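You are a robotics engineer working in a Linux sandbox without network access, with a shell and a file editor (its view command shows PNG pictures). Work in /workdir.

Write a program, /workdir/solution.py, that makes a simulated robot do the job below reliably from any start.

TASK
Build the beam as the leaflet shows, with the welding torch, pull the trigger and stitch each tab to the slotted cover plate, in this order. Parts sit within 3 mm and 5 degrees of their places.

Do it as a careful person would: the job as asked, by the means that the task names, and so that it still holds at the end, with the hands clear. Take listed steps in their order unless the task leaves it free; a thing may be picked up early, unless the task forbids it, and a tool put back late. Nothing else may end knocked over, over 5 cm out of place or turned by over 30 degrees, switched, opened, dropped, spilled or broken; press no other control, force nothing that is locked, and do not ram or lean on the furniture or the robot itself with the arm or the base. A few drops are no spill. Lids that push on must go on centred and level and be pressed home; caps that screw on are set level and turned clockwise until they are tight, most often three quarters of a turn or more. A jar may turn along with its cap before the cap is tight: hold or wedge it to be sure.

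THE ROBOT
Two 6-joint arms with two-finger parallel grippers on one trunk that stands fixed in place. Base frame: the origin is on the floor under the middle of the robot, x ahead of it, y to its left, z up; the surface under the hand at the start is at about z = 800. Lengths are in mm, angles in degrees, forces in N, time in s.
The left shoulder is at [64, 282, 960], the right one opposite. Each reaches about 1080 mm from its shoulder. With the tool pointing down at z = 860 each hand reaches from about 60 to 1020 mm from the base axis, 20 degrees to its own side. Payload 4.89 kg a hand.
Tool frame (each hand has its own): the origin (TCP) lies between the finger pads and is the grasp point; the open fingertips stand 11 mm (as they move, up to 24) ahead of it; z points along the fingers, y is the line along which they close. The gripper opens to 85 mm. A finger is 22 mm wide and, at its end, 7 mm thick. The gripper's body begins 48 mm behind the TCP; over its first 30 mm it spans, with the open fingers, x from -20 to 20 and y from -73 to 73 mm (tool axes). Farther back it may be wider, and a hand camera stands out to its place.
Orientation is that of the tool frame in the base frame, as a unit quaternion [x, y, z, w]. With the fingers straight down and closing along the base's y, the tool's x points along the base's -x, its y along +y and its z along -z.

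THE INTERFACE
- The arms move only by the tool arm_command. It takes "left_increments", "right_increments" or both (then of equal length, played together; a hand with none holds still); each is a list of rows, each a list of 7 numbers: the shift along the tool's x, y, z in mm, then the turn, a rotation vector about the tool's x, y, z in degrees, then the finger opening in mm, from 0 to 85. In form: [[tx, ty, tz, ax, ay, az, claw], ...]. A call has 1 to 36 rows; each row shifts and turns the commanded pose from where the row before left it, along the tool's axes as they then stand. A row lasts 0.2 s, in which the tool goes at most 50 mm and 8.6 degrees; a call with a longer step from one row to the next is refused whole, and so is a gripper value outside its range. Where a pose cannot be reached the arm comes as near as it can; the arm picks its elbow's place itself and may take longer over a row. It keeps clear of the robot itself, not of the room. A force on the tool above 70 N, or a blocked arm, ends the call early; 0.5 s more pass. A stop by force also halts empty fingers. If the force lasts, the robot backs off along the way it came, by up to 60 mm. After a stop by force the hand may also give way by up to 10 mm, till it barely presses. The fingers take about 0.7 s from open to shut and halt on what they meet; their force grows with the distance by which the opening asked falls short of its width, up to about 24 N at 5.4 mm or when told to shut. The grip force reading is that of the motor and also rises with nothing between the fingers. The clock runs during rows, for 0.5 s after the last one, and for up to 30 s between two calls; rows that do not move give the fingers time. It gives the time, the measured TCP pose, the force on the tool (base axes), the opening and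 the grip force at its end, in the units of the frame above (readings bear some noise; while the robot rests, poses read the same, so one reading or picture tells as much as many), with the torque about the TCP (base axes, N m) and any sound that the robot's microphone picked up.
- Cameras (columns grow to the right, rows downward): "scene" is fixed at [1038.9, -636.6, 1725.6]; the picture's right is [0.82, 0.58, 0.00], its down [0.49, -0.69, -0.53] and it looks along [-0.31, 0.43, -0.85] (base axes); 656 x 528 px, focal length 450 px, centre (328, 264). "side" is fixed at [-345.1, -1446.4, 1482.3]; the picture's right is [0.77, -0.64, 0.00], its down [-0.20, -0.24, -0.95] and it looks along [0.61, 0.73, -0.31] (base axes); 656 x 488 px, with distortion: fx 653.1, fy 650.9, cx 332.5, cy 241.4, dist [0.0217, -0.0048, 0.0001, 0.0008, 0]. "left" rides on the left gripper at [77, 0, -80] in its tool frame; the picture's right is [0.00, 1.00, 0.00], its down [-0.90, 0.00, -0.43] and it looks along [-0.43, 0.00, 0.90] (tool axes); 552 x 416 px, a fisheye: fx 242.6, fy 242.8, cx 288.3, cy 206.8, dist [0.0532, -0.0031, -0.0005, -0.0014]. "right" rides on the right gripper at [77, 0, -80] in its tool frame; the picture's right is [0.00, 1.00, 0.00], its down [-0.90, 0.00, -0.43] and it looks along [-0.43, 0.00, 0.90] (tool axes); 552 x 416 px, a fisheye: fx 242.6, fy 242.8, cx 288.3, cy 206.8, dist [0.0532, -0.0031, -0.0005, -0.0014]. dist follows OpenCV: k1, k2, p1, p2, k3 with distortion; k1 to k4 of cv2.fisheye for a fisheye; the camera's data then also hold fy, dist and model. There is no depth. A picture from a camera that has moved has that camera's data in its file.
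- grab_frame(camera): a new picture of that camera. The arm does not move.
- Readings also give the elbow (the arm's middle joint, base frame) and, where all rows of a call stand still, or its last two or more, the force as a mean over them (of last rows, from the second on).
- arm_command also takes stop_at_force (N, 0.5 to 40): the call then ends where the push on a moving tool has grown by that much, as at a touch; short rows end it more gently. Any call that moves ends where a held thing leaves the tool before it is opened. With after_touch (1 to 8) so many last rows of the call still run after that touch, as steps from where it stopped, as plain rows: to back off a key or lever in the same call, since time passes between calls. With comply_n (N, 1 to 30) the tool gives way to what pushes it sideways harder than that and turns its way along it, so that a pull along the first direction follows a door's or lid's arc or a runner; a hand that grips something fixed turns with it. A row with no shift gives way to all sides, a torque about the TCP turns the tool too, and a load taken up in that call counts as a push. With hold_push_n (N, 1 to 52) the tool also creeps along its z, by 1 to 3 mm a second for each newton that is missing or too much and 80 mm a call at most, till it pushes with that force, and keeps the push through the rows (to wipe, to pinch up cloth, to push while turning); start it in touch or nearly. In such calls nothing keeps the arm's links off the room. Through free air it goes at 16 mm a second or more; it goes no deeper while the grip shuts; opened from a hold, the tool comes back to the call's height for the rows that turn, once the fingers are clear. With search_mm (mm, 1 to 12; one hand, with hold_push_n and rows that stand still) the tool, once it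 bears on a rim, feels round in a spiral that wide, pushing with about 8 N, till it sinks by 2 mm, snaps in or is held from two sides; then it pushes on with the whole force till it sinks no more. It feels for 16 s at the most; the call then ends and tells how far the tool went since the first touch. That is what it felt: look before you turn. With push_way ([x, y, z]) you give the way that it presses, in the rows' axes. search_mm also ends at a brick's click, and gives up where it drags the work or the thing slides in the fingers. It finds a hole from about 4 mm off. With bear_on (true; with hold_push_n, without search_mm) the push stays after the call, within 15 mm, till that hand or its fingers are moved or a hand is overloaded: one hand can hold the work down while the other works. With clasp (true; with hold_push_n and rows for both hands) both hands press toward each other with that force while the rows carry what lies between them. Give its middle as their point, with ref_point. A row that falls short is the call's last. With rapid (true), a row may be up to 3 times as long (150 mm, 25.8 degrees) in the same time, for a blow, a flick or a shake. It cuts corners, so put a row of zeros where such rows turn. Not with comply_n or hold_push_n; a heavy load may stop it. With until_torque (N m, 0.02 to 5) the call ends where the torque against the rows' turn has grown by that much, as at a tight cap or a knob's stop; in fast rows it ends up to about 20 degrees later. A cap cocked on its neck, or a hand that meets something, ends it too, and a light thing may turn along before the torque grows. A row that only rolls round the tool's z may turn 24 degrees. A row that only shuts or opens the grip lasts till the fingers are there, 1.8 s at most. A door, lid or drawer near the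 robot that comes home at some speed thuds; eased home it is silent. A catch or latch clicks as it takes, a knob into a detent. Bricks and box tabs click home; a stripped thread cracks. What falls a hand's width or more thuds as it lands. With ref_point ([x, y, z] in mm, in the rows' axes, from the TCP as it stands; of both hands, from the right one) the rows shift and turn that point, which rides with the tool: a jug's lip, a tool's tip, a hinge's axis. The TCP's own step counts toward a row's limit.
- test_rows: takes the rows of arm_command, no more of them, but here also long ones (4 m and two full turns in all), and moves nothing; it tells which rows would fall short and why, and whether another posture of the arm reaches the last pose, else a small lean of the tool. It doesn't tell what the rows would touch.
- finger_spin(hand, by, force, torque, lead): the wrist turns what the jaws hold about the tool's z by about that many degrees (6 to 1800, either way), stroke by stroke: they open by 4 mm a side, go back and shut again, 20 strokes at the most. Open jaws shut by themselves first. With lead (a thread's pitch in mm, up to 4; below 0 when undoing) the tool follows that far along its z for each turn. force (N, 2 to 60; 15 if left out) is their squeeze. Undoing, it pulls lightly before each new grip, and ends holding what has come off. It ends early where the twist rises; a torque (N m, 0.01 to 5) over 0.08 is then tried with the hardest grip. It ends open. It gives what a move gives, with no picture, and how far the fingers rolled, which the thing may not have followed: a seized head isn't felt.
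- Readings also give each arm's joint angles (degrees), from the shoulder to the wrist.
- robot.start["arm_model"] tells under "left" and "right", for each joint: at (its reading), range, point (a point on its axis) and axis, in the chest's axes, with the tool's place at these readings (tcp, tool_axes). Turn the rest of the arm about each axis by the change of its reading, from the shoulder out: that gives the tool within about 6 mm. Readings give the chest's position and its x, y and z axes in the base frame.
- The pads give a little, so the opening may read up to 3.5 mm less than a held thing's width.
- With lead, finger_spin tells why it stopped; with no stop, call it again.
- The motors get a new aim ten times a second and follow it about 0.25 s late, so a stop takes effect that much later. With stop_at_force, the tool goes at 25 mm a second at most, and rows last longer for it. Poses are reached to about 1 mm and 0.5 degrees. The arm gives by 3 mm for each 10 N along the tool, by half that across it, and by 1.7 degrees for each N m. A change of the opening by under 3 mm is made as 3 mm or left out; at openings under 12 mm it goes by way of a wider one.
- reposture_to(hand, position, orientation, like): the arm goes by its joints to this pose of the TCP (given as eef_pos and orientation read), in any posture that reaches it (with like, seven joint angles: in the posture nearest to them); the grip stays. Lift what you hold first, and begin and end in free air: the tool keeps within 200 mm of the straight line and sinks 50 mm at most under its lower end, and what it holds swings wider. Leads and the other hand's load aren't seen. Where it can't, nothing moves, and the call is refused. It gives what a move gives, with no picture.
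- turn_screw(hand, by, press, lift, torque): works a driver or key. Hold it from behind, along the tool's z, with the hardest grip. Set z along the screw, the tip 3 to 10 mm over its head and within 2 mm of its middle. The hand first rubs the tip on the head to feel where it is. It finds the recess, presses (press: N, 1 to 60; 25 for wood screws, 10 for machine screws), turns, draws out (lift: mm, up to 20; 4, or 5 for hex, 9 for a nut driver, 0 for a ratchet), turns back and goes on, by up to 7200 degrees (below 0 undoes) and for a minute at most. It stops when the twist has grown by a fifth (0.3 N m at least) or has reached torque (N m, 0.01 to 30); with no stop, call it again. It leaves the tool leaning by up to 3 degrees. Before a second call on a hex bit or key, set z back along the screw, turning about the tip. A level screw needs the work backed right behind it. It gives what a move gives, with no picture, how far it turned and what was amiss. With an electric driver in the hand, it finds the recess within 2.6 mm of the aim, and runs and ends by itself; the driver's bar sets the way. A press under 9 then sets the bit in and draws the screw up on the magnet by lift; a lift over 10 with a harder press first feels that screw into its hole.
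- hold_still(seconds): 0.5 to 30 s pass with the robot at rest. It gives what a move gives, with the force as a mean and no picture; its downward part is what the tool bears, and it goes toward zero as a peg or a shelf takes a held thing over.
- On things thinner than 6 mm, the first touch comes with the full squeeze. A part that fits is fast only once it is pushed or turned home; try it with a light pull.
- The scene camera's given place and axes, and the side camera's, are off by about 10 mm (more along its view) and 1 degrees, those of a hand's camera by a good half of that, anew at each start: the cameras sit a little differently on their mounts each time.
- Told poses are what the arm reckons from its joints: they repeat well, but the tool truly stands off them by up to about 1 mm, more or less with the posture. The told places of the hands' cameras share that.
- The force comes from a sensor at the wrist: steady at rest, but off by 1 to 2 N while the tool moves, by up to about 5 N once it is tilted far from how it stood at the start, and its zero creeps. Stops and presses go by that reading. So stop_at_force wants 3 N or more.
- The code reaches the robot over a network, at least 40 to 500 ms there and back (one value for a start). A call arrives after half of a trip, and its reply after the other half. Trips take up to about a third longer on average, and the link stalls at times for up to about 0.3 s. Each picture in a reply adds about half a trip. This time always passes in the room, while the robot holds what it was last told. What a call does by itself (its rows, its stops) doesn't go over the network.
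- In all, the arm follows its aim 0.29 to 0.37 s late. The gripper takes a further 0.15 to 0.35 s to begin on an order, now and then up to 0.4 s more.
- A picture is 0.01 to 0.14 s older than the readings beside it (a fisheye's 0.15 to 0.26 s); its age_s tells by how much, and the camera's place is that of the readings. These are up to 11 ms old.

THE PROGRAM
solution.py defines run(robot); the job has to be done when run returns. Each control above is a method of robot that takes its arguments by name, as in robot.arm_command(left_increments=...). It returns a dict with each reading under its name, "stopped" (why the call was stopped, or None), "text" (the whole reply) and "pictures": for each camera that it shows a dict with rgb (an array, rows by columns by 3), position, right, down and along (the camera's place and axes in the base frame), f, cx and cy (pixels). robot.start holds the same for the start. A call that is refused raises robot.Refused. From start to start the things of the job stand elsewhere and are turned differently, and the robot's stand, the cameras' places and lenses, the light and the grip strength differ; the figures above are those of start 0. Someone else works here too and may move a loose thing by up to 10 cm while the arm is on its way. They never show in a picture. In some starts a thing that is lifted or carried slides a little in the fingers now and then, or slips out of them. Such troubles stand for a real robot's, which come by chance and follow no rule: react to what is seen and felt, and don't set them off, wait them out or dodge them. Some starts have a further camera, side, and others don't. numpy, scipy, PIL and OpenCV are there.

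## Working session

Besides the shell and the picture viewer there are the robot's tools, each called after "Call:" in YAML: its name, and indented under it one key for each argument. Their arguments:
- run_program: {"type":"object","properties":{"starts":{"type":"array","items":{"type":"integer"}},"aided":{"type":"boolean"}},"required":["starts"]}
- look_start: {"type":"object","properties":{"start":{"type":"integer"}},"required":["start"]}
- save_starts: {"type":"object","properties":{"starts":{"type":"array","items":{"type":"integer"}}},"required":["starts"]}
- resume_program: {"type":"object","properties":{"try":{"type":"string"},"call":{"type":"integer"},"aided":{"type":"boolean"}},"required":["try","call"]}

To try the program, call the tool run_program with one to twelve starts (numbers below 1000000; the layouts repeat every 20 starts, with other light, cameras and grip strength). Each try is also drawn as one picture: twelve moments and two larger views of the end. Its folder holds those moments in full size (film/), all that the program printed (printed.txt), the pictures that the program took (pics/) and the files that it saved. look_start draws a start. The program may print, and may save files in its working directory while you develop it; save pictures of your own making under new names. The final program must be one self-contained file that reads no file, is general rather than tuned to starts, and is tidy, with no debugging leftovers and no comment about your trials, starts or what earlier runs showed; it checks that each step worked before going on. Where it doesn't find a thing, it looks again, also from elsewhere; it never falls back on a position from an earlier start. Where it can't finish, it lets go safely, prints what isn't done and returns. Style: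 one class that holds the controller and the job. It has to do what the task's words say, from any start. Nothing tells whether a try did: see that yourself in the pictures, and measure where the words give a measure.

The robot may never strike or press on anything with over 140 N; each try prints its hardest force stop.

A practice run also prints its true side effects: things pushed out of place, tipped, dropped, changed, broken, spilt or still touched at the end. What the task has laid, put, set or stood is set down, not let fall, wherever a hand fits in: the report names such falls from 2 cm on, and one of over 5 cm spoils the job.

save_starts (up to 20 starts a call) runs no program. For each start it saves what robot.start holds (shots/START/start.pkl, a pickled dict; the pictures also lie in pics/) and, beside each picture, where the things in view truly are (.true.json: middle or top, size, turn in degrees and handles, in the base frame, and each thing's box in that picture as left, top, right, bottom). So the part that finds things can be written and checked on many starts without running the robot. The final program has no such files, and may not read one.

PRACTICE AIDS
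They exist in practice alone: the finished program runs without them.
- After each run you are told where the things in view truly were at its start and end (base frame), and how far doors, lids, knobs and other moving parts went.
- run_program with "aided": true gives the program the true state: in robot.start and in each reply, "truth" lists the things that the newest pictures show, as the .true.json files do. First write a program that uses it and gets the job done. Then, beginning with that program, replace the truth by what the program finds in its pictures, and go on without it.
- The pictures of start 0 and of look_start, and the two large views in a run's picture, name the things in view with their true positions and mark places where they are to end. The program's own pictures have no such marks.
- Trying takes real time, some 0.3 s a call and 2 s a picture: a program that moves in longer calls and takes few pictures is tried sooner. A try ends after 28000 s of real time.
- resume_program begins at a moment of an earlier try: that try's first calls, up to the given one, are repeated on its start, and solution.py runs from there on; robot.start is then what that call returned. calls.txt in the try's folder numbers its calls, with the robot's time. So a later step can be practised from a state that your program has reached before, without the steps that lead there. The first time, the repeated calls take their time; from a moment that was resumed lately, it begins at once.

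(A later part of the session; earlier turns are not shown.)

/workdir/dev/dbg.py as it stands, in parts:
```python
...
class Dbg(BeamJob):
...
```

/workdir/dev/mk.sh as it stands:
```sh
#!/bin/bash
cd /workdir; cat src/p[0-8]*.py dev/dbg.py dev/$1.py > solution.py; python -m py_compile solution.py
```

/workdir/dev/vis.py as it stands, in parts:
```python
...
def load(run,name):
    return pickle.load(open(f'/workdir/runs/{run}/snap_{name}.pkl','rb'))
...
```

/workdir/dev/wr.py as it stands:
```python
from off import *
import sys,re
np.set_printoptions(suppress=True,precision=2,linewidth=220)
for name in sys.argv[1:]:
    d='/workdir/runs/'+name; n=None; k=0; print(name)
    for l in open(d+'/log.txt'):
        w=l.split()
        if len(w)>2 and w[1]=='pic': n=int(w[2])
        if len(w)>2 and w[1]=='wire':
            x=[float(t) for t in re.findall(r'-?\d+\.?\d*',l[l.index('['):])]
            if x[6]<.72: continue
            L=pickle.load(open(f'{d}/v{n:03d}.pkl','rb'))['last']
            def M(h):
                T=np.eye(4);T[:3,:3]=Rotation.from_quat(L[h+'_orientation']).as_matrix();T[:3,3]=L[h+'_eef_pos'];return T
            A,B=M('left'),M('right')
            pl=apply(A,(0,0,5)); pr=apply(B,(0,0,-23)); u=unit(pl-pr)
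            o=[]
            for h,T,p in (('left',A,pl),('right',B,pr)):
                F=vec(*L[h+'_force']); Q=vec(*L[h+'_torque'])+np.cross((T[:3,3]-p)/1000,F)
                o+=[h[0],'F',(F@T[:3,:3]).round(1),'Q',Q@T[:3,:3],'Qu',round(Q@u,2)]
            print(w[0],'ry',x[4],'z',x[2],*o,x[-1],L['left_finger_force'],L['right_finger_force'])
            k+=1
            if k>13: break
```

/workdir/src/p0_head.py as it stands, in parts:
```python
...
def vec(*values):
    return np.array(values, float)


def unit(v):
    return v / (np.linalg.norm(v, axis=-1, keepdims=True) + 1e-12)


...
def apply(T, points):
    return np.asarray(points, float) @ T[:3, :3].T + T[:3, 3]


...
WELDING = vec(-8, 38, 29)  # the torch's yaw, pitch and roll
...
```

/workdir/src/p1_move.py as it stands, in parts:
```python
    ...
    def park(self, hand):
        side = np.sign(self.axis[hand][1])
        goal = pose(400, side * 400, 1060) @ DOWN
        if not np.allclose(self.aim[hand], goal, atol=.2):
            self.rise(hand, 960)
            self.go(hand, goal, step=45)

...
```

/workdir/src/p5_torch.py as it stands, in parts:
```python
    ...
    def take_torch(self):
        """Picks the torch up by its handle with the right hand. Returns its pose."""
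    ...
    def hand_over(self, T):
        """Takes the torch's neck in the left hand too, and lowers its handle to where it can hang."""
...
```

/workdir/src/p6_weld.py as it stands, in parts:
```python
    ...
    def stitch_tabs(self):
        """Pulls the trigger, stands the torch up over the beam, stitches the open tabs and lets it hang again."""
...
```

```bash
cd /workdir/dev && cat > sc.py <<'E'
from off import *
import sys
np.set_printoptions(suppress=True,precision=2,linewidth=220,floatmode='fixed',sign=' ')
d=glob.glob('/workdir/runs/'+sys.argv[1]+'*')[0]
for p,L,E in pickle.load(open(d+'/out.pkl','rb')):
    def M(h):
        T=np.eye(4);T[:3,:3]=Rotation.from_quat(L[h+'_orientation']).as_matrix();T[:3,3]=L[h+'_eef_pos'];return T
    A,B=M('left'),M('right'); pl=apply(A,(0,0,5)); pr=apply(B,(0,0,-23)); u=unit(pl-pr); o=[]; FF=0; QQ=0
    for h,T,c in (('left',A,pl),('right',B,pr)):
        F=vec(*L[h+'_force'])-E[h+'_force']; Q=vec(*L[h+'_torque'])-E[h+'_torque']+np.cross((T[:3,3]-c)/1000,F)
        o+=[h[0],' '.join(f'{x:5.1f}' for x in F@T[:3,:3]),'|',Q@T[:3,:3],f'Qu {Q@u:5.2f}']; FF=FF+F; QQ=QQ+Q+np.cross((c-pr)/1000,F)
    print(f'{str(p):14}',*o,'sum',FF.round(1),QQ)
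print(E['left_force'],E['right_force'])
E
python sc.py 089; grep -E ' wire |POSE|SHORT' ../runs/089_start59/log.txt | cut -c1-110 | paste - - | head -30
```

```text
(-8, 38, 29)   l   3.5  -3.2  -8.9 | [-0.03  0.19  0.49] Qu  0.12 r   8.1   0.2  19.6 | [ 0.10  0.17 -0.01] Qu  0.08 sum [  2.10   0.50 -13.20] [ 1.80  0.93  0.86]
(4, 38, 29)    l   2.9  -1.4  -7.0 | [-0.07 -0.03  0.64] Qu -0.01 r   5.6  -3.5  16.6 | [ 0.28  0.14  0.14] Qu  0.25 sum [ -0.10  -0.80 -12.40] [ 1.44  0.78  0.14]
(16, 38, 29)   l   1.1  -0.4  -6.5 | [-0.28  0.37  0.88] Qu  0.04 r   4.9  -6.2  12.7 | [ 0.19 -0.29  0.22] Qu  0.22 sum [-2.00 -1.50 -9.70] [ 1.58  0.79 -0.43]
(28, 38, 29)   l  -1.3   1.6  -3.8 | [-0.23  0.48  0.91] Qu  0.14 r   3.8  -8.6   9.8 | [ 0.43 -0.27  0.32] Qu  0.45 sum [-0.80 -2.80 -8.90] [ 1.38  0.84 -1.26]
(28, 30, 38)   l  -1.1   3.3  -3.6 | [ 0.16 -0.02  1.00] Qu  0.25 r   3.0 -11.0   8.1 | [ 0.32 -0.27  0.23] Qu  0.34 sum [-2.10 -1.60 -9.10] [ 1.19  0.71 -1.51]
(16, 30, 38)   l   3.0   1.3  -6.0 | [ 0.18 -0.36  0.97] Qu  0.10 r   3.4  -8.8  12.6 | [ 0.06 -0.07  0.21] Qu  0.06 sum [ -2.80  -0.20 -11.90] [ 1.20  0.46 -0.53]
(4, 30, 38)    l   3.5  -0.5  -6.7 | [-0.01 -0.05  0.94] Qu  0.07 r   4.2  -4.4  16.1 | [ 0.03  0.08  0.02] Qu  0.02 sum [  1.00   0.60 -12.20] [ 1.40  0.59  0.22]
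(-8, 30, 38)   l   5.1  -2.2  -8.9 | [-0.01 -0.02  0.80] Qu  0.07 r   5.2  -1.0  18.7 | [-0.08  0.26 -0.13] Qu -0.11 sum [  2.40   1.50 -11.90] [ 1.60  0.64  1.12]
(-20, 30, 38)  l   6.3  -4.5 -11.5 | [-0.01  0.10  0.80] Qu  0.11 r   8.4   2.9  22.8 | [-0.30  0.14 -0.35] Qu -0.29 sum [  5.40   2.50 -12.90] [ 1.75  0.58  1.94]
(-20, 38, 29)  l   6.6  -6.7 -11.1 | [-0.21  0.15  0.69] Qu -0.04 r   9.1   6.8  22.4 | [-0.21  0.11 -0.40] Qu -0.20 sum [  4.80   0.90 -12.70] [ 1.98  0.83  2.03]
(-20, 44, 20)  l   7.0  -8.2 -11.4 | [-0.13  0.07  0.67] Qu -0.01 r   9.7  10.2  22.0 | [-0.31  0.23 -0.41] Qu -0.32 sum [  4.50   0.00 -12.20] [ 2.35  0.88  1.99]
(-8, 44, 20)   l   6.0  -4.9  -9.9 | [-0.10  0.22  0.77] Qu  0.10 r   8.4   5.6  19.1 | [-0.24 -0.08 -0.24] Qu -0.21 sum [  2.70   1.70 -11.80] [ 1.88  0.83  1.05]
(4, 44, 20)    l   4.1  -4.1  -8.8 | [-0.28  0.25  0.81] Qu -0.04 r   6.4   0.3  18.6 | [-0.21 -0.07 -0.01] Qu -0.20 sum [ -0.40  -1.70 -11.80] [ 1.80  0.73  0.68]
(16, 44, 20)   l   2.5  -0.4  -6.4 | [-0.13  0.32  0.89] Qu  0.14 r   5.4  -2.6  14.7 | [ 0.11 -0.15  0.11] Qu  0.12 sum [ -0.10  -0.70 -10.80] [ 1.48  0.69 -0.46]
(16, 25, 45)   l   0.7   1.5  -4.5 | [-0.00  0.07  0.88] Qu  0.14 r   1.3 -10.3   9.9 | [ 0.12 -0.14  0.20] Qu  0.13 sum [ -1.50  -2.30 -10.30] [ 1.32  0.69 -0.51]
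(28, 25, 45)   l  -1.5   2.1  -1.4 | [-0.12  0.05  0.88] Qu  0.04 r   3.0 -12.7   4.1 | [ 0.30 -0.39  0.24] Qu  0.33 sum [-3.50 -2.90 -9.80] [ 1.00  0.49 -1.30]
(4, 25, 45)    l   1.8   1.5  -6.1 | [-0.01  0.28  0.86] Qu  0.23 r   3.6  -7.2  14.5 | [ 0.05 -0.20 -0.10] Qu  0.08 sum [  1.60   1.30 -11.40] [ 1.41  0.71  0.02]
(-8, 38, 29)   l   7.5  -2.7 -10.3 | [ 0.10 -0.28  0.96] Qu  0.04 r   4.3   2.4  20.8 | [-0.18  0.48 -0.39] Qu -0.21 sum [  2.50   0.70 -11.90] [ 1.84  0.77  1.26]
[-1.1, 2.0, -1.3] [2.5, -1.7, 0.6]
467s wire [ 0.54 -0.64  1.23 -0.    0.41  1.29] 0.9 elev -12.58 [-0.5, -2.1, -4.3] [-2.4, 0.3, -1.6] -0.87 15.	472s wire [ 0.54 -0.6   1.21  0.21  0.38  1.14] 0.88 elev -12.64 [-1.1, -2.4, -4.9] [-0.7, -0.6, 0.2] -0.93 15
489s wire [ 0.65 -0.82  0.71  5.61  3.5   1.14] 0.88 elev 5.5 [-2.0, -2.4, 1.3] [0.5, 1.3, -9.8] -0.75 15.6 42	494s wire [ 0.79 -0.72  0.95  5.62  3.38  1.21] 0.97 elev 20.36 [-3.5, -0.6, 3.2] [5.5, 0.3, -13.3] -0.64 15.6
498s wire [ 0.75 -0.7   1.11  5.63  2.76  1.38] 0.92 elev 34.76 [-5.3, 2.4, 4.8] [8.1, -2.4, -15.9] -0.41 15.6	501s wire [ 0.72 -0.7   1.19  5.64  1.82  1.47] 0.91 elev 47.67 [-9.6, 5.5, 4.2] [12.3, -6.0, -18.0] -0.37 15.
501s wire [ 0.7  -0.7   1.19  5.65  1.77  1.46] 0.9 elev 47.61 [-9.6, 5.5, 4.2] [12.3, -6.0, -18.0] -0.37 15.6	507s POSE (-8, 38, 29)
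507s wire [ 0.66 -0.6   1.04  5.65  1.59  1.55] 0.94 elev 45.97 [-9.1, 6.3, 4.0] [12.2, -5.3, -16.7] -0.43 15.	512s POSE (4, 38, 29)
512s wire [ 0.76 -0.78  1.43  5.66  1.03  1.44] 0.93 elev 45.47 [-7.4, 4.7, 2.6] [7.7, -5.3, -15.6] -0.55 15.6	518s POSE (16, 38, 29)
518s wire [ 0.77 -0.83  2.9   5.73 -6.25  1.31] 0.97 elev 38.08 [-5.7, 3.3, 2.6] [4.6, -5.0, -13.5] -0.6 15.6 	523s POSE (28, 38, 29)
523s wire [ 0.86 -0.82  2.9   5.77 -6.94  0.67] 0.92 elev 37.59 [-1.9, 3.4, 1.7] [1.3, -6.1, -11.5] -0.69 16.1	528s POSE (28, 30, 38)
528s wire [ 0.95 -0.85  3.01  5.79 -7.52  0.35] 0.98 elev 36.53 [-1.6, 4.4, 1.2] [-1.3, -5.9, -12.6] -1.01 16.	533s POSE (16, 30, 38)
533s wire [ 0.88 -0.82  3.19  5.79 -9.09  0.43] 0.91 elev 34.72 [-5.7, 4.8, 1.3] [4.5, -4.4, -14.2] -1.12 16.1	538s POSE (4, 30, 38)
538s wire [ 0.9  -0.81  3.45  5.75 -9.85  0.89] 0.95 elev 34.03 [-7.4, 5.3, 0.9] [8.8, -4.2, -14.1] -0.96 16.1	544s POSE (-8, 30, 38)
544s wire [  0.97  -0.86   3.28   5.69 -10.61   1.61] 0.94 elev 33.68 [-9.5, 6.5, 1.8] [13.6, -4.4, -15.1] -0.	549s POSE (-20, 30, 38)
549s wire [  0.95  -0.72   3.64   5.68 -10.58   1.8 ] 0.94 elev 33.64 [-11.9, 9.1, 2.7] [19.2, -6.0, -16.6] -0	554s POSE (-20, 38, 29)
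554s wire [  1.02  -0.82   3.59   5.66 -10.55   1.99] 0.9 elev 33.74 [-12.4, 8.9, 4.5] [18.5, -7.9, -17.8] -0.	559s POSE (-20, 44, 20)
559s wire [  1.11  -0.73   3.34   5.67 -10.53   1.9 ] 0.9 elev 32.53 [-12.7, 10.4, 5.7] [19.0, -9.5, -19.0] -0	564s POSE (-8, 44, 20)
564s wire [  1.1   -0.82   3.65   5.67 -10.23   1.85] 0.92 elev 32.8 [-10.8, 7.9, 4.9] [14.6, -6.7, -17.3] -0.	569s POSE (4, 44, 20)
569s wire [  1.08  -0.96   4.02   5.67 -10.17   1.82] 0.92 elev 32.91 [-9.1, 5.2, 4.0] [10.6, -6.1, -16.8] -0.	574s POSE (16, 44, 20)
574s wire [  1.15  -0.9    4.19   5.72 -10.23   1.3 ] 0.93 elev 33.23 [-6.4, 4.5, 2.7] [6.7, -6.2, -13.9] -0.7	582s POSE (16, 25, 45)
582s wire [  1.17  -0.82   4.71   5.82 -10.9    0.16] 0.96 elev 33.92 [-3.5, 3.7, 1.3] [2.4, -4.4, -13.0] -0.8	587s POSE (28, 25, 45)
587s wire [  1.22  -0.79   4.75   5.86 -10.77  -0.23] 0.96 elev 33.9 [-0.2, 3.6, 0.6] [-3.8, -5.6, -12.1] -0.7	593s POSE (4, 25, 45)
593s wire [  1.22  -0.89   4.97   5.78 -11.63   0.62] 0.96 elev 33.16 [-5.4, 4.5, 1.7] [6.9, -3.1, -13.9] -0.6	600s POSE (-8, 38, 29)
600s wire [  1.36  -0.87   5.01   5.68 -12.69   1.56] 0.92 elev 31.69 [-10.9, 9.4, 2.9] [14.8, -8.4, -15.5] -0	618s wire [ 1.61 -0.71  4.66  5.61 -0.11  0.77] 0.89 elev -13.36 [-1.5, -2.1, -4.3] [-1.7, -0.2, -0.1] -0.94 1
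626s wire [ 1.68 -0.71  4.88  0.69  0.41  0.74] 0.88 elev -12.82 [-1.2, -1.9, -4.7] [-1.4, -0.1, -1.0] -0.92 1	
```

```bash
cd /workdir && cat runs/086_start99/printed.txt; grep -E ' wire |MOVE|SHORT|regrip [0-9]|steepen|covered' runs/086_start99/log.txt | sed -n '10,90p' | cut -c1-170
```

```text
Stitching was broken off: the torch could not be guided: stopped in row 1 (right hand): the held thing left the tool; the commanded pose is now the measured one.
Stitching was broken off: the torch slipped out of a hand.
The torch is set down: the torch slipped out of the left hand.
Stitching was broken off: the torch slipped out of a hand.
The torch is set down: the torch slipped out of the left hand.
Stitching was broken off: the torch slipped out of the left hand.
The torch is set down: the torch slipped out of the left hand.
Stitching was broken off: the torch could not be guided: stopped in row 19 (right hand): the held thing left the tool; the commanded pose is now the measured one.
The torch is set down: the nozzle is not where the hands should have it.
Stopped because the torch could not be worked; tabs still to be stitched: 2; the torch may not be back in its place.
691s wire [ 0.38 -0.79  0.61  5.93 -1.66  1.41] 0.96 elev 44.11 [-10.1, 6.5, 5.9] [12.4, -7.2, -16.5] -0.24 15.6 39.4
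691s covered 25.0 False [0.32 0.34 0.36 0.38] [1.17 1.3  1.33 1.44]
693s wire [ 0.33 -0.69  0.47  5.94 -1.79  1.32] 0.97 elev 43.97 [-9.4, 5.6, 5.8] [10.9, -7.0, -16.4] -0.21 15.6 39.4
708s wire [ 0.69 -0.83  2.82  5.99 -7.28  2.19] 0.95 elev 38.26 [-8.9, 7.5, 5.1] [12.0, -8.6, -15.8] -0.21 15.2 39.8
708s covered 25.0 True [0.3  0.33 0.35 0.66] [0.63 1.28 1.38 1.7 ]
730s wire [  2.85   1.85 -11.06   6.06  -2.55  -3.34] 0.57 elev -15.9 [-0.2, -4.1, -4.9] [-0.1, 0.4, -0.1] -0.47 17.2 85.0
730s wire [  9.86   0.36 -13.16  -0.13  19.18  -5.51] 0.58 elev 5.02 [-0.2, -4.1, -4.9] [-0.1, 0.4, -0.1] -0.47 17.2 85.0
730s wire [ 13.6   -1.23 -18.35   6.34  -1.86  -1.71] 0.91 elev -15.03 [-0.2, -4.1, -4.9] [-0.1, 0.4, -0.1] -0.47 17.2 85.0
750s wire [ 14.47  -1.24 -14.35  -1.01   2.88  -1.68] 0.97 elev -10.4 [0.0, -3.2, -4.8] [-0.6, 0.7, 0.5] -0.5 17.2 85.0
759s regrip 35.5 19.7 [-1.2, 0.8, 0.4]
898s wire [ 0.47 -0.65  0.37  0.01 -0.35 -2.25] 0.96 elev -13.83 [0.2, -2.6, -2.4] [-0.6, 0.4, -0.2] -0.59 16.8 85.0
904s wire [ 0.47 -0.64  0.44  1.91 -0.31 -2.32] 0.9 elev -13.72 [0.3, -2.8, -2.6] [-0.1, 0.2, -0.2] -0.59 16.8 85.0
917s MOVE None ['heard: click'] ['stitch_tabs', 'regrip', 'grip', 'go']
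917s regrip 41.0 14.5 [-1.0, 1.3, -0.3]
922s wire [ 0.27 -0.73 -0.65  2.7  -0.1   0.61] 0.92 elev 1.72 [0.3, 0.1, 2.2] [-0.5, -0.6, -10.7] -0.43 16.0 40.2
926s wire [ 0.45 -0.64 -0.09  2.7  -0.97  0.77] 0.94 elev 15.82 [-3.8, 2.8, 4.4] [4.4, -3.3, -14.9] -0.4 16.0 38.6
930s wire [ 0.54 -0.73  0.3   2.71 -1.9   0.93] 0.87 elev 30.09 [-5.9, 5.2, 5.4] [7.5, -6.2, -16.2] -0.41 15.6 39.4
934s wire [ 0.72 -0.67  0.72  2.78 -7.16  1.26] 0.84 elev 38.69 [-8.4, 9.0, 5.0] [10.3, -10.9, -16.0] -0.25 15.6 39.8
934s wire [ 0.71 -0.68  0.78  2.78 -7.08  1.27] 0.89 elev 38.77 [-8.4, 9.0, 5.0] [10.3, -10.9, -16.0] -0.25 15.6 39.8
940s wire [ 1.29 -0.76  2.89  2.76 -9.3   1.96] 0.9 elev 36.3 [-8.1, 8.8, 3.7] [9.9, -9.5, -13.9] -0.22 15.2 39.4
940s covered 25.0 True [0.32 0.32 0.35 0.63] [0.64 1.15 1.43 1.49]
942s wire [  1.37  -0.75   3.37   2.8  -10.37   1.73] 0.92 elev 35.28 [-8.3, 7.6, 4.2] [8.7, -8.5, -14.0] -0.21 15.2 39.8
942s steepen 5.72
946s wire [  1.35  -0.75   4.     2.8  -11.05   1.75] 0.95 elev 40.25 [-9.1, 8.3, 3.3] [10.1, -10.1, -13.7] -0.15 15.2 40.2
948s wire [  1.36  -0.74   3.88   2.81 -11.34   1.75] 0.94 elev 40.07 [-9.1, 8.9, 3.6] [10.4, -10.4, -13.6] -0.22 15.2 40.2
962s wire [  1.56  -0.77   4.38   2.8  -12.45   2.  ] 0.99 elev 38.97 [-8.7, 8.6, 4.2] [11.1, -10.3, -14.8] -0.15 15.2 40.2
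962s covered 25.0 True [0.87 0.96 1.12 1.48] [1.2  1.3  1.51 2.3 ]
981s MOVE stopped in row 6 (left hand): the held thing left the tool; the commanded pose is now the measured one ['heard: thud'] ['weld', 'stitch_tabs', 'swing_back', 'ca
1098s wire [ 0.42 -0.57  0.77  0.05 -0.75 -2.98] 0.96 elev -14.21 [0.3, -2.5, 0.3] [-0.5, 0.6, -0.3] -0.59 17.2 85.0
1108s wire [ 0.39 -0.62  0.78  1.67 -0.79 -2.94] 0.94 elev -14.2 [0.3, -2.5, 0.2] [-0.2, 0.5, -0.6] -0.56 17.2 85.0
1121s MOVE None ['heard: click'] ['stitch_tabs', 'regrip', 'grip', 'go']
1121s regrip 41.0 14.2 [-0.8, 1.2, -0.7]
1126s wire [ 0.08 -0.69  0.08  2.71 -0.24  0.75] 0.9 elev 2.02 [0.9, -1.7, 3.2] [-1.5, 1.3, -12.4] -0.42 15.6 39.8
1130s wire [ 0.12 -0.64  0.51  2.72 -1.23  0.89] 0.92 elev 16.14 [-2.4, -0.5, 6.0] [2.7, 1.0, -16.0] -0.45 15.6 38.6
1134s wire [ 0.05 -0.75  0.66  2.72 -1.96  1.38] 0.89 elev 30.32 [-5.1, 2.7, 6.6] [6.7, -3.0, -17.4] -0.41 15.6 39.4
1137s wire [ 0.15 -0.67  2.34  2.83 -9.39  1.78] 0.89 elev 36.48 [-7.0, 6.3, 5.9] [8.0, -7.9, -16.3] -0.25 15.2 39.4
1137s wire [ 0.12 -0.67  2.7   2.83 -9.45  1.79] 0.94 elev 36.41 [-7.0, 6.3, 5.9] [8.0, -7.9, -16.3] -0.25 15.2 39.4
1161s MOVE stopped in row 5 (left hand): the held thing left the tool; the commanded pose is now the measured one [] ['weld', 'stitch_tabs', 'swing_back', 'carry']
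1268s wire [ 0.48 -0.67 -0.01  0.01 -0.66 -2.58] 0.95 elev -14.39 [0.8, -2.0, -5.4] [-0.6, 0.6, -0.4] -0.53 17.2 85.0
1274s wire [ 0.42 -0.65 -0.22  3.02 -1.   -2.65] 0.96 elev -14.68 [0.6, -2.0, -5.4] [-0.3, 0.6, -0.5] -0.56 17.2 85.0
1287s MOVE None ['heard: click'] ['stitch_tabs', 'regrip', 'grip', 'go']
1287s regrip 40.6 14.9 [-0.5, 0.5, -1.0]
1292s wire [ 0.29 -0.71 -1.14  7.27  0.23  0.72] 0.95 elev 2.01 [1.2, -1.9, 1.2] [-1.8, 2.0, -10.8] -0.42 16.0 39.4
1296s wire [ 0.42 -0.71 -0.55  7.28 -0.79  0.85] 0.94 elev 16.4 [-2.5, -0.7, 4.5] [3.6, 0.8, -15.5] -0.48 15.6 39.4
1300s wire [ 0.34 -0.74 -0.06  7.28 -1.84  1.25] 0.93 elev 30.2 [-5.0, 1.6, 5.9] [6.2, -2.3, -17.8] -0.36 15.6 39.4
1304s wire [ 0.39 -0.67  0.67  7.31 -7.35  1.9 ] 0.9 elev 38.56 [-7.9, 5.6, 6.0] [9.1, -7.7, -18.1] -0.23 15.6 39.8
1304s wire [ 0.37 -0.7   0.74  7.31 -7.31  1.94] 0.89 elev 38.59 [-7.9, 5.6, 6.0] [9.1, -7.7, -18.1] -0.23 15.6 39.8
1310s wire [ 0.68 -0.75  2.35  7.3  -7.49  2.18] 0.92 elev 38.14 [-7.6, 8.0, 3.5] [10.0, -8.2, -15.1] -0.15 15.2 39.4
1310s covered -25.0 False [0.31 0.33 0.34 0.38] [0.97 1.31 1.41 1.53]
1313s wire [ 0.78 -0.75  2.54  7.31 -8.88  2.31] 0.94 elev 36.7 [-8.6, 8.2, 3.8] [8.9, -8.4, -14.1] -0.17 15.2 39.4
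1313s steepen 4.3
1316s wire [  0.79  -0.74   3.     7.36 -11.15   2.22] 0.96 elev 38.8 [-8.7, 7.6, 3.6] [9.8, -8.6, -14.6] -0.15 15.2 39.8
1318s wire [  0.86  -0.77   2.77   7.35 -11.61   2.36] 0.96 elev 38.32 [-8.5, 7.3, 3.8] [9.5, -8.4, -14.8] -0.17 15.2 39.8
1440s wire [ 0.3  -0.6   1.62  0.04 -0.23 -2.4 ] 0.92 elev -13.92 [0.5, -1.9, -5.6] [-0.9, 0.9, -0.3] -0.54 16.8 84.6
1445s wire [ 0.32 -0.6   1.62  1.33 -0.16 -2.44] 0.96 elev -13.83 [0.6, -2.1, -5.9] [-0.4, 0.9, -0.6] -0.55 17.2 84.6
1459s MOVE None ['heard: click'] ['stitch_tabs', 'regrip', 'grip', 'go']
1459s regrip 40.6 14.8 [-0.6, 1.1, -1.0]
1464s wire [ 0.06 -0.69  0.81  5.32  0.57  0.9 ] 0.94 elev 2.51 [0.6, -1.5, 2.1] [-1.2, 2.1, -11.7] -0.5 15.6 39.8
1468s wire [ 0.15 -0.6   1.04  5.33 -0.5   0.99] 0.93 elev 16.74 [-1.8, -1.1, 4.9] [2.7, 1.4, -16.0] -0.45 15.6 39.4
1472s wire [-0.01 -0.7   1.26  5.33 -1.41  1.08] 0.94 elev 30.58 [-4.8, 1.4, 6.9] [6.2, -1.9, -18.0] -0.34 15.6 39.4
1475s wire [ 0.08 -0.64  3.33  5.4  -9.62  1.74] 0.92 elev 36.25 [-6.3, 6.8, 5.1] [7.9, -8.0, -16.5] -0.32 15.2 39.8
1475s wire [  0.09  -0.66   3.19   5.4  -10.18   1.84] 0.92 elev 35.68 [-6.3, 6.8, 5.1] [7.9, -8.0, -16.5] -0.32 15.2 39.8
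1501s wire [ -0.47   1.89 -10.87   5.76  -1.58  -5.05] 0.53 elev -15.29 [1.4, -3.3, -5.5] [-0.7, 0.8, -0.2] -0.42 17.6 85.0
1501s wire [ 4.04  1.79 -8.86 -0.02  2.73 -5.38] 0.58 elev -11.34 [1.4, -3.3, -5.5] [-0.7, 0.8, -0.2] -0.42 17.6 85.0
1501s wire [  2.57   0.63 -17.14   5.93  -3.1   -4.46] 0.54 elev -16.73 [1.4, -3.3, -5.5] [-0.7, 0.8, -0.2] -0.42 17.6 85.0
1514s MOVE stopped in row 4 (left hand): the held thing left the tool; the commanded pose is now the measured one ['heard: thud'] ['work', 'weld', 'let_go', 'go']
```

```bash
cd /workdir && grep -c steepen runs/069*/log.txt runs/071*/log.txt runs/074*/log.txt runs/075*/log.txt | tr '\n' ' '; for r in 074_start72 071_start54 071_start58; do echo $r;  grep -E ' wire |MOVE|SHORT|regrip [0-9]|steepen|covered' runs/$r/log.txt | grep -A100 -m1 'regrip [0-9]' | cut -c1-62 | awk '{printf "%s | ", $0} END {print ""}' | sed 's/wire//g; s/  */ /g' | cut -c1-2300; done
```

```text
runs/069_start45/log.txt:0 runs/069_start46/log.txt:0 runs/069_start47/log.txt:0 runs/069_start48/log.txt:0 runs/069_start49/log.txt:0 runs/069_start50/log.txt:0 runs/069_start51/log.txt:0 runs/069_start52/log.txt:0 runs/071_start53/log.txt:0 runs/071_start54/log.txt:0 runs/071_start55/log.txt:1 runs/071_start56/log.txt:1 runs/071_start57/log.txt:0 runs/071_start58/log.txt:1 runs/071_start59/log.txt:0 runs/071_start60/log.txt:0 runs/074_start71/log.txt:0 runs/074_start72/log.txt:1 runs/074_start73/log.txt:0 runs/074_start74/log.txt:0 runs/074_start75/log.txt:0 runs/074_start76/log.txt:0 runs/074_start77/log.txt:1 runs/074_start78/log.txt:0 runs/074_start79/log.txt:0 runs/074_start80/log.txt:1 runs/074_start81/log.txt:0 runs/074_start82/log.txt:0 runs/075_start80/log.txt:0 runs/075_start83/log.txt:0 runs/075_start84/log.txt:0 runs/075_start85/log.txt:1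 runs/075_start92/log.txt:0 runs/075_start95/log.txt:0 074_start72
562s regrip 40.9 17.8 [0.7, 0.0, 1.1] | 567s [ 1.31 -0.38 -5.72 4.94 0.35 0.71] 0.92 elev 2.35 | 571s [ 1.39 -0.47 -5.15 4.95 -1.09 1.07] 0.92 elev 16.0 | 576s [ 1.26 -0.55 -5.05 4.97 -3.37 1.28] 0.96 elev 28.6 | 579s [ 1.17 -0.51 -4.72 4.97 -4.91 1.65] 0.94 elev 40.8 | 579s [ 1.19 -0.53 -4.75 4.97 -5.09 1.68] 0.94 elev 40.6 | 583s [ 1.1 -0.59 -4.28 4.98 -5.58 1.72] 0.97 elev 40.1 | 583s covered 75.0 False [0.28 0.31 0.33 0.37] [0.89 1.11 1.24 | 596s [ 1.1 -0.61 -3.69 5. -7.18 1.81] 0.97 elev 38.7 | 598s [ 1.09 -0.54 -3.67 5. -6.95 1.75] 0.98 elev 38.7 | 598s covered 75.0 True [0.81 0.91 1.01 1.21] [1.08 1.2 1.65 2 | 603s [ 1.11 -0.64 -3.66 4.98 -6.8 1.96] 0.98 elev 38.7 | 603s covered 25.0 False [0.26 0.28 0.32 0.36] [0.89 1.24 1.33 | 617s [ 1.12 -0.61 -3.32 5. -7.9 1.98] 0.98 elev 37.8 | 617s steepen 3.2 | 620s [ 1.13 -0.61 -3.27 4.99 -8.1 2.06] 0.99 elev 40.8 | 620s covered 25.0 True [0.91 0.96 1.01 1.12] [1.26 1.31 1.72 2 | 625s [ 1.13 -0.58 -2.94 4.99 -7.81 2.12] 0.96 elev 41.0 | 625s covered -25.0 False [0.21 0.21 0.23 0.25] [0.81 1.3 1.33 | 638s [ 1.14 -0.57 -2.88 5. -9.21 2.22] 0.96 elev 39.6 | 640s [ 1.14 -0.58 -2.78 5. -9.1 2.19] 0.96 elev 39.7 | 640s covered -25.0 True [0.8 0.82 0.97 1.14] [1.24 1.33 1.84 | 645s [ 1.15 -0.59 -2.49 4.99 -8.36 2.15] 0.96 elev 40.4 | 645s covered -75.0 False [0.32 0.33 0.34 0.38] [0.75 1.21 1.24 | 659s [ 1.2 -0.58 -2.05 5. -8.52 2.12] 0.96 elev 40.3 | 659s covered -75.0 True [0.66 0.8 0.96 1.18] [1.05 1.26 1.67 | 676s [ 1.57 -0.43 -3.6 5.24 0.45 -2.31] 0.93 elev -13. | 687s [ 1.54 -0.4 -3.58 -0.09 0.54 -2.5 ] 0.97 elev -13. | 696s regrip 35.6 22.3 [2.3, -0.4, 2.1] | 
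071_start54
592s regrip 41.3 17.6 [0.3, -0.5, -1.7] | 598s [ 0.65 -0.68 -0.02 4. 1.65 -0.16] 0.96 elev 3.12 | 603s [ 0.62 -0.72 -0.1 4. 0.13 0.39] 0.9 elev 17.11 | 608s [ 0.55 -0.73 -0.05 4.01 -1.65 0.67] 0.94 elev 30.1 | 612s [ 0.52 -0.64 0.23 4.02 -3.41 0.65] 0.94 elev 42.5 | 612s [ 0.51 -0.62 0.17 4.02 -3.59 0.66] 0.93 elev 42.3 | 618s [ 0.5 -0.69 0.5 4.02 -3.46 0.53] 0.99 elev 42.5 | 618s covered 75.0 False [0.19 0.21 0.23 0.27] [0.93 1.03 1.23 | 633s [ 0.5 -0.72 0.6 4.02 -5.12 0.77] 0.94 elev 40.8 | 635s [ 0.49 -0.71 0.56 4.03 -5.18 0.66] 0.94 elev 40.8 | 635s covered 75.0 True [0.34 0.37 0.45 0.73] [1.22 1.31 1.81 2 | 650s [ 0.47 -0.7 0.89 4.03 -5.88 0.67] 0.92 elev 40.1 | 650s covered 75.0 True [0.67 0.77 0.84 0.96] [1.31 1.41 2.01 2 | 656s [ 0.54 -0.7 1.29 4.02 -4.64 0.79] 0.97 elev 41.1 | 656s covered 25.0 False [0.09 0.09 0.11 0.17] [0.92 1.13 1.31 | 671s [ 0.47 -0.68 1.24 4.02 -5.73 0.86] 0.96 elev 40.2 | 671s covered 25.0 True [0.68 0.73 0.81 0.9 ] [1.33 1.55 1.83 2 | 677s [ 0.56 -0.7 1.51 4.01 -4.75 1.02] 0.94 elev 41.0 | 677s covered -25.0 False [0.06 0.07 0.11 0.14] [0.96 1.17 1.31 | 692s [ 0.51 -0.66 1.45 4.01 -5.27 0.91] 0.94 elev 40.5 | 692s covered -25.0 True [0.63 0.69 0.77 0.88] [1.2 1.43 2.02 | 698s [ 0.66 -0.65 1.93 4. -4.73 1.18] 0.89 elev 41.0 | 698s covered -75.0 False [0.09 0.09 0.13 0.16] [0.73 1.01 1.18 | 712s [ 0.66 -0.62 2.25 4.01 -5.1 1.05] 0.94 elev 40.7 | 712s covered -75.0 True [0.43 0.65 0.73 0.8 ] [1.28 1.36 1.9 | 732s [ 0.66 -0.68 2.17 4.11 0.7 -2.24] 0.94 elev -13. | 744s [ 0.72 -0.68 2.38 1.58 1.06 -2.33] 0.94 elev -12. | 760s regrip 35.7 22.4 [-0.6, -0.4, -0.1] | 
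071_start58
530s regrip 39.6 16.7 [-0.6, -0.3, 0.9] | 535s [ 0.7 -0.32 -0.86 -0.54 -1.57 0.28] 0.81 elev 0.47 | 540s [ 0.62 -0.24 -1.25 -0.54 -2.64 0.41] 0.89 elev 14.3 | 544s [ 0.62 -0.35 -0.77 -0.54 -3.23 0.7 ] 0.87 elev 28.8 | 547s [ 0.76 -0.32 -0.12 -0.54 -5.13 1.11] 0.9 elev 40.78 | 547s [ 0.77 -0.34 -0.16 -0.54 -5.11 1.14] 0.9 elev 40.79 | 552s [ 0.79 -0.36 -0.19 -0.54 -5.38 1.11] 0.93 elev 40.6 | 552s covered 75.0 False [0.1 0.1 0.14 0.16] [0.79 1.12 1.26 | 565s [ 0.83 -0.4 -0.01 -0.53 -6.19 1.03] 0.92 elev 39.7 | 565s covered 75.0 True [0.61 0.7 0.74 0.89] [1.2 1.29 1.63 2 | 570s [ 0.83 -0.31 4.78 -0.52 -9.04 1.21] 0.76 elev 37.0 | 570s steepen 4.0 | 575s [ 2.2 -0.46 6.03 -0.52 -7.68 1.02] 0.92 elev 42.3 | 575s covered 25.0 False [0.07 0.07 0.09 0.15] [1.16 1.17 1.23 | 588s [ 2.22 -0.49 6.14 -0.5 -8.93 0.94] 0.93 elev 41.1 | 590s [ 2.22 -0.47 6.32 -0.5 -8.72 0.9 ] 0.92 elev 41.3 | 590s covered 25.0 True [0.54 0.65 0.77 0.86] [1.22 1.31 1.45 2 | 594s [ 2.33 -0.45 6.4 -0.52 -8.41 1.08] 0.9 elev 41.73 | 594s covered -25.0 False [0.12 0.13 0.16 0.2 ] [1.35 1.36 1.41 | 608s [ 2.31 -0.49 6.51 -0.51 -8.99 1.11] 0.95 elev 41.1 | 608s covered -25.0 True [0.77 0.8 0.87 1.01] [1.13 1.37 1.92 | 612s [ 2.38 -0.37 6.91 -0.51 -8.16 0.98] 0.89 elev 41.8 | 612s covered -75.0 False [0.05 0.09 0.19 0.23] [0.82 1.34 1.39 | 625s [ 2.48 -0.38 6.93 -0.51 -8.79 1.07] 0.86 elev 41.2 | 625s covered -75.0 True [0.72 0.75 0.81 0.9 ] [0.98 1.3 1.7 | 641s [ 2.37 -0.43 7.54 -0.25 1.18 -2.89] 0.88 elev -13. | 649s [ 2.32 -0.38 7.32 -2.03 1.19 -2.92] 0.87 elev -13. | 658s regrip 35.6 22.6 [-1.3, -0.1, 2.1] | 
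```

```bash
cd /workdir && cat > dev/w99.py <<'E'
def run(robot):
    WELDING[:] = -8, 47, 18
    j = Dbg(robot); cal = pickle.load(open('/workdir/runs/085_start99/cal.pkl', 'rb'))
    j.mount, j.jig, j.board = cal['mount'], cal['jig'], cal['board']
    j.torch = cal['torch']
    for p in j.parts: p.state = 'placed'
    j.park('left'); j.hand_over(j.take_torch())
    try: j.stitch_tabs()
    except Trouble as t: print(t)
    print(j.open_tabs)
E
dev/mk.sh w99; cd dev; python - <<'E'
import pickle,numpy as np
for p,L,E in pickle.load(open('/workdir/runs/089_start59/out.pkl','rb'))[::3]: print(p,E['left_force'],E['left_torque'],E['right_force'],E['right_torque'])
E
```

```text
(-8, 38, 29) [-1.4, 2.4, -1.3] [-0.37, -0.25, -0.04] [2.4, -1.9, 1.8] [0.32, 0.36, -0.03]
(28, 38, 29) [-1.2, 1.7, -2.2] [-0.25, -0.34, -0.09] [1.4, -1.6, 1.3] [0.19, 0.25, 0.12]
(4, 30, 38) [-1.1, 2.7, -2.4] [-0.39, -0.34, -0.2] [1.5, -2.2, 1.4] [0.26, 0.31, 0.14]
(-20, 38, 29) [-0.9, 1.7, -0.8] [-0.27, -0.15, -0.02] [2.2, -1.6, 0.2] [0.2, 0.21, -0.12]
(4, 44, 20) [-0.8, 1.8, -1.5] [-0.32, -0.19, -0.05] [2.7, -1.0, 0.5] [0.14, 0.3, -0.14]
(28, 25, 45) [-0.7, 2.4, -2.0] [-0.23, -0.31, -0.21] [0.2, -1.5, 0.3] [0.1, 0.03, 0.17]
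```

Call:
resume_program:
  try: "084_start99"
  call: 202

```text
start 99: the program ran to its end; ended at 557 s after 84 calls; force stops 0; side effects: torch trigger is still touched; picture: runs/090_start99/film.png
truly, at the start (base frame, mm): long notched rail middle [615.0, 297.0, 829.0], turned 0.0 degrees; long notched rail middle [615.0, 257.0, 829.0], turned 0.0 degrees; short cross rib middle [534.0, 187.0, 831.0], turned -90.0 degrees; short cross rib middle [588.0, 187.0, 831.0], turned -90.0 degrees; short cross rib middle [642.0, 187.0, 831.0], turned -90.0 degrees; short cross rib middle [696.0, 187.0, 831.0], turned -90.0 degrees; slotted cover plate middle [615.0, 91.0, 827.0], turned 0.0 degrees; welding torch middle [745.0, -241.0, 814.0], turned -144.0 degrees; welding magnet middle [555.0, 376.0, 808.0], turned 10.0 degrees; beam parts board middle [615.0, 185.0, 812.0], turned -90.0 degrees; beam jig middle [585.0, -85.0, 813.0], turned -90.0 degrees; steel test coupon middle [550.0, -285.0, 803.0], turned -86.0 degrees; gas test button middle [733.0, 562.0, 985.0], slid to -0.0 (shut 0.0, open 4.0); magnetic earth clamp middle [545.0, 515.0, 831.0], turned -90.0 degrees; gas nozzle middle [720.0, -67.0, 813.0], turned -144.0 degrees; steel test coupon middle [696.0, -307.0, 803.0], turned -82.0 degrees
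truly, at the end (base frame, mm): long notched rail middle [565.0, -85.0, 832.0], turned -90.0 degrees; long notched rail middle [605.0, -86.0, 832.0], turned -90.0 degrees; short cross rib middle [585.0, -160.0, 834.0], turned -1.0 degrees; short cross rib middle [585.0, -111.0, 834.0], turned 0.0 degrees; short cross rib middle [585.0, -60.0, 834.0], turned 0.0 degrees; short cross rib middle [585.0, -10.0, 834.0], turned 0.0 degrees; slotted cover plate middle [585.0, -85.0, 854.0], turned -90.0 degrees; welding torch middle [653.0, -138.0, 898.0], turned -131.0 degrees; torch trigger middle [691.0, -203.0, 874.0], slid to 4.0 (shut 0.0, open 4.0); gas nozzle middle [588.0, 16.0, 952.0], turned -131.0 degrees; steel test coupon middle [696.0, -307.0, 803.0], turned -82.0 degrees; beam jig middle [585.0, -85.0, 813.0], turned -90.0 degrees; flat steel plate middle [868.0, -234.0, 803.0], turned -77.0 degrees; steel test coupon middle [550.0, -285.0, 803.0], turned -86.0 degrees; beam parts board middle [615.0, 185.0, 812.0], turned -90.0 degrees; leaflet middle [865.0, 160.0, 933.0], turned -90.0 degrees
truly, parts that move: gas test button slides from 0 (shut) to 4 (open) mm: -0 at the start, -0 to -0 on the way, -0 at the end; torch trigger slides from 0 (shut) to 4 (open) mm: -0 at the start, -0 to 4 on the way, 4 at the end
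[]
```

```bash
cd /workdir && grep -E ' wire |MOVE|SHORT|regrip [0-9]|steepen|covered|in sight' runs/090_start99/log.txt | cut -c1-170; cd dev; python wr.py 090_start99
```

```text
426s wire [ 0.61 -0.64 -0.83  0.04 -0.65 -2.75] 0.96 elev -14.55 [-0.1, -2.8, -0.4] [0.3, 0.2, 0.1] -0.63 17.2 84.6
434s wire [ 0.65 -0.66 -0.48  3.25 -0.26 -2.8 ] 0.95 elev -14.1 [-0.1, -2.7, -0.6] [0.0, 0.3, 0.2] -0.63 17.2 84.6
446s MOVE None ['heard: click'] ['stitch_tabs', 'regrip', 'grip', 'go']
446s regrip 40.6 15.3 [1.8, -1.6, -0.3]
451s wire [ 0.51 -0.72 -1.6   7.07  0.07  0.84] 0.89 elev 2.18 [-0.8, -1.7, 2.7] [0.2, 1.1, -11.8] -0.5 16.0 39.8
455s wire [ 0.44 -0.61 -1.38  7.09 -1.45  1.09] 0.94 elev 15.76 [-3.3, -0.4, 4.3] [3.8, -0.4, -15.1] -0.4 15.6 38.6
459s wire [ 0.41 -0.61 -1.21  7.09 -2.04  1.25] 0.94 elev 29.89 [-5.6, 4.3, 6.2] [7.9, -5.6, -17.5] -0.39 15.6 39.4
463s wire [ 0.6  -0.77 -0.5   7.08 -2.13  1.62] 0.94 elev 42.57 [-7.9, 7.3, 6.0] [10.5, -9.9, -18.0] -0.17 15.6 39.4
463s wire [ 0.59 -0.76 -0.54  7.08 -2.15  1.61] 0.91 elev 42.55 [-7.9, 7.3, 6.0] [10.5, -9.9, -18.0] -0.17 15.6 39.4
466s wire [ 0.57 -0.76 -0.62  7.08 -2.34  1.74] 0.97 elev 42.32 [-8.4, 6.9, 6.3] [11.4, -9.6, -18.0] -0.16 15.6 39.4
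466s in sight 1.0
466s covered 75.0 False [0.32 0.36 0.38 0.41] [1.07 1.19 1.25 1.47]
469s wire [ 0.6  -0.73 -0.57  7.08 -2.23  1.64] 0.97 elev 42.47 [-8.6, 7.4, 5.5] [10.2, -9.9, -16.3] -0.1 15.6 39.4
483s wire [ 0.73 -0.77 -0.09  7.09 -2.57  1.69] 0.96 elev 42.14 [-8.4, 7.4, 5.8] [11.3, -9.4, -17.8] -0.15 15.6 39.4
483s in sight 1.0
483s covered 75.0 True [0.96 1.05 1.13 1.44] [1.32 1.45 1.89 2.5 ]
486s wire [ 0.73 -0.74 -0.06  7.09 -2.53  1.75] 0.97 elev 42.17 [-8.9, 7.8, 5.5] [11.8, -9.3, -17.5] -0.14 15.6 39.4
486s in sight 1.0
486s covered 25.0 False [0.3  0.31 0.33 0.37] [1.21 1.21 1.28 1.42]
489s wire [ 0.73 -0.76 -0.    7.08 -2.42  1.74] 0.94 elev 42.25 [-9.1, 7.0, 5.1] [10.8, -9.0, -16.2] -0.12 15.6 39.4
503s wire [ 0.88 -0.75  0.62  7.09 -2.44  1.72] 0.97 elev 42.27 [-8.8, 8.0, 4.8] [11.8, -9.9, -16.6] -0.14 15.6 39.4
503s in sight 1.0
503s covered 25.0 True [0.97 1.01 1.1  1.38] [1.46 1.61 1.76 2.57]
506s wire [ 0.91 -0.74  0.54  7.08 -2.37  1.73] 0.96 elev 42.19 [-9.3, 7.2, 4.7] [12.5, -7.8, -16.6] -0.13 15.2 39.4
506s in sight 1.0
506s covered -25.0 False [0.36 0.37 0.4  0.45] [1.03 1.28 1.32 1.47]
509s wire [ 0.85 -0.74  0.4   7.09 -2.46  1.68] 0.98 elev 42.14 [-9.5, 7.0, 4.9] [11.6, -8.5, -16.4] -0.12 15.2 39.4
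523s wire [ 1.07 -0.74  1.2   7.08 -2.33  1.75] 0.95 elev 42.33 [-9.5, 7.7, 4.7] [13.0, -8.7, -16.5] -0.18 15.6 39.4
523s in sight 1.0
523s covered -25.0 True [1.1  1.14 1.19 1.42] [1.35 1.44 1.74 2.5 ]
526s wire [ 1.09 -0.73  1.24  7.08 -2.08  1.84] 0.95 elev 42.43 [-10.1, 7.7, 4.9] [13.2, -8.0, -16.5] -0.07 15.2 39.4
526s in sight 1.0
526s covered -75.0 False [0.31 0.32 0.37 0.39] [1.07 1.08 1.14 1.24]
529s wire [ 1.08 -0.69  1.17  7.08 -2.1   1.86] 0.93 elev 42.38 [-9.7, 6.8, 5.0] [11.9, -7.8, -16.5] -0.1 15.2 39.4
543s wire [ 1.26 -0.76  1.97  7.08 -1.95  1.75] 0.92 elev 42.54 [-9.9, 6.9, 4.8] [13.5, -7.5, -16.8] -0.09 15.2 39.4
543s in sight 1.0
543s covered -75.0 True [0.91 0.94 0.98 1.24] [1.25 1.27 1.39 2.06]
090_start99
426s ry -0.65 z -0.83 l F [-1.7 -2.2 -0.7] Q [-0.11  0.04  0.66] Qu 0.11 r F [ 0.2  0.3 -0.1] Q [ 0.04 -0.04 -0.  ] Qu 0.04 84.6 19.8 0.0
434s ry -0.26 z -0.48 l F [-1.7 -2.1 -0.5] Q [-0.12  0.03  0.66] Qu 0.01 r F [ 0.3  0.  -0.1] Q [-0.   -0.05 -0.03] Qu 0.0 84.6 19.3 0.1
451s ry 0.07 z -1.6 l F [-0.3 -1.6 -2.9] Q [-0.08 -0.    0.5 ] Qu -0.01 r F [ 0.9 -0.6 11.8] Q [-0.   -0.03  0.06] Qu 0.0 39.8 19.6 16.7
455s ry -1.45 z -1.38 l F [ 1.3 -2.9 -4.4] Q [-0.23  0.07  0.43] Qu -0.12 r F [ 3.3  1.5 15.1] Q [ 0.13  0.19 -0.03] Qu 0.11 38.6 19.9 18.9
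459s ry -2.04 z -1.21 l F [ 4. -3. -8.] Q [-0.17  0.07  0.48] Qu -0.07 r F [ 4.5  3.9 19.1] Q [ 0.18  0.22 -0.23] Qu 0.17 39.4 19.6 18.7
463s ry -2.13 z -0.5 l F [  5.2  -4.7 -10.1] Q [-0.33  0.07  0.42] Qu -0.21 r F [ 7.5  5.7 21.1] Q [ 0.19  0.29 -0.29] Qu 0.17 39.4 19.5 19.4
463s ry -2.15 z -0.54 l F [  5.2  -4.7 -10.1] Q [-0.33  0.07  0.42] Qu -0.21 r F [ 7.5  5.7 21.1] Q [ 0.19  0.29 -0.29] Qu 0.17 39.4 19.5 19.4
466s ry -2.34 z -0.62 l F [  5.   -5.4 -10.2] Q [-0.39  0.15  0.43] Qu -0.23 r F [ 7.7  6.7 21. ] Q [ 0.11  0.26 -0.38] Qu 0.1 39.4 20.1 19.1
469s ry -2.23 z -0.57 l F [ 5.9 -5.1 -9.9] Q [-0.41  0.06  0.39] Qu -0.29 r F [ 6.2  5.8 19.9] Q [ 0.12  0.24 -0.22] Qu 0.1 39.4 19.9 19.1
483s ry -2.57 z -0.09 l F [  5.6  -5.  -10.1] Q [-0.29  0.04  0.38] Qu -0.2 r F [ 7.7  6.6 20.7] Q [ 0.11  0.29 -0.29] Qu 0.09 39.4 19.7 19.1
486s ry -2.53 z -0.06 l F [  6.3  -5.2 -10.2] Q [-0.29  0.07  0.35] Qu -0.19 r F [ 7.6  7.1 20.6] Q [ 0.07  0.22 -0.34] Qu 0.06 39.4 20.5 18.8
489s ry -2.42 z -0.0 l F [ 6.2 -5.6 -9.4] Q [-0.38  0.07  0.4 ] Qu -0.26 r F [ 6.8  6.5 19.3] Q [ 0.09  0.32 -0.23] Qu 0.06 39.4 19.5 18.9
503s ry -2.44 z 0.62 l F [ 6.8 -4.8 -9.8] Q [-0.27  0.04  0.34] Qu -0.18 r F [ 6.5  7.2 20.4] Q [ 0.07  0.29 -0.33] Qu 0.05 39.4 19.8 19.2
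506s ry -2.37 z 0.54 l F [ 6.6 -5.6 -9.2] Q [-0.3   0.06  0.35] Qu -0.2 r F [ 8.   8.1 19.1] Q [ 0.08  0.31 -0.39] Qu 0.06 39.4 19.7 18.9
```

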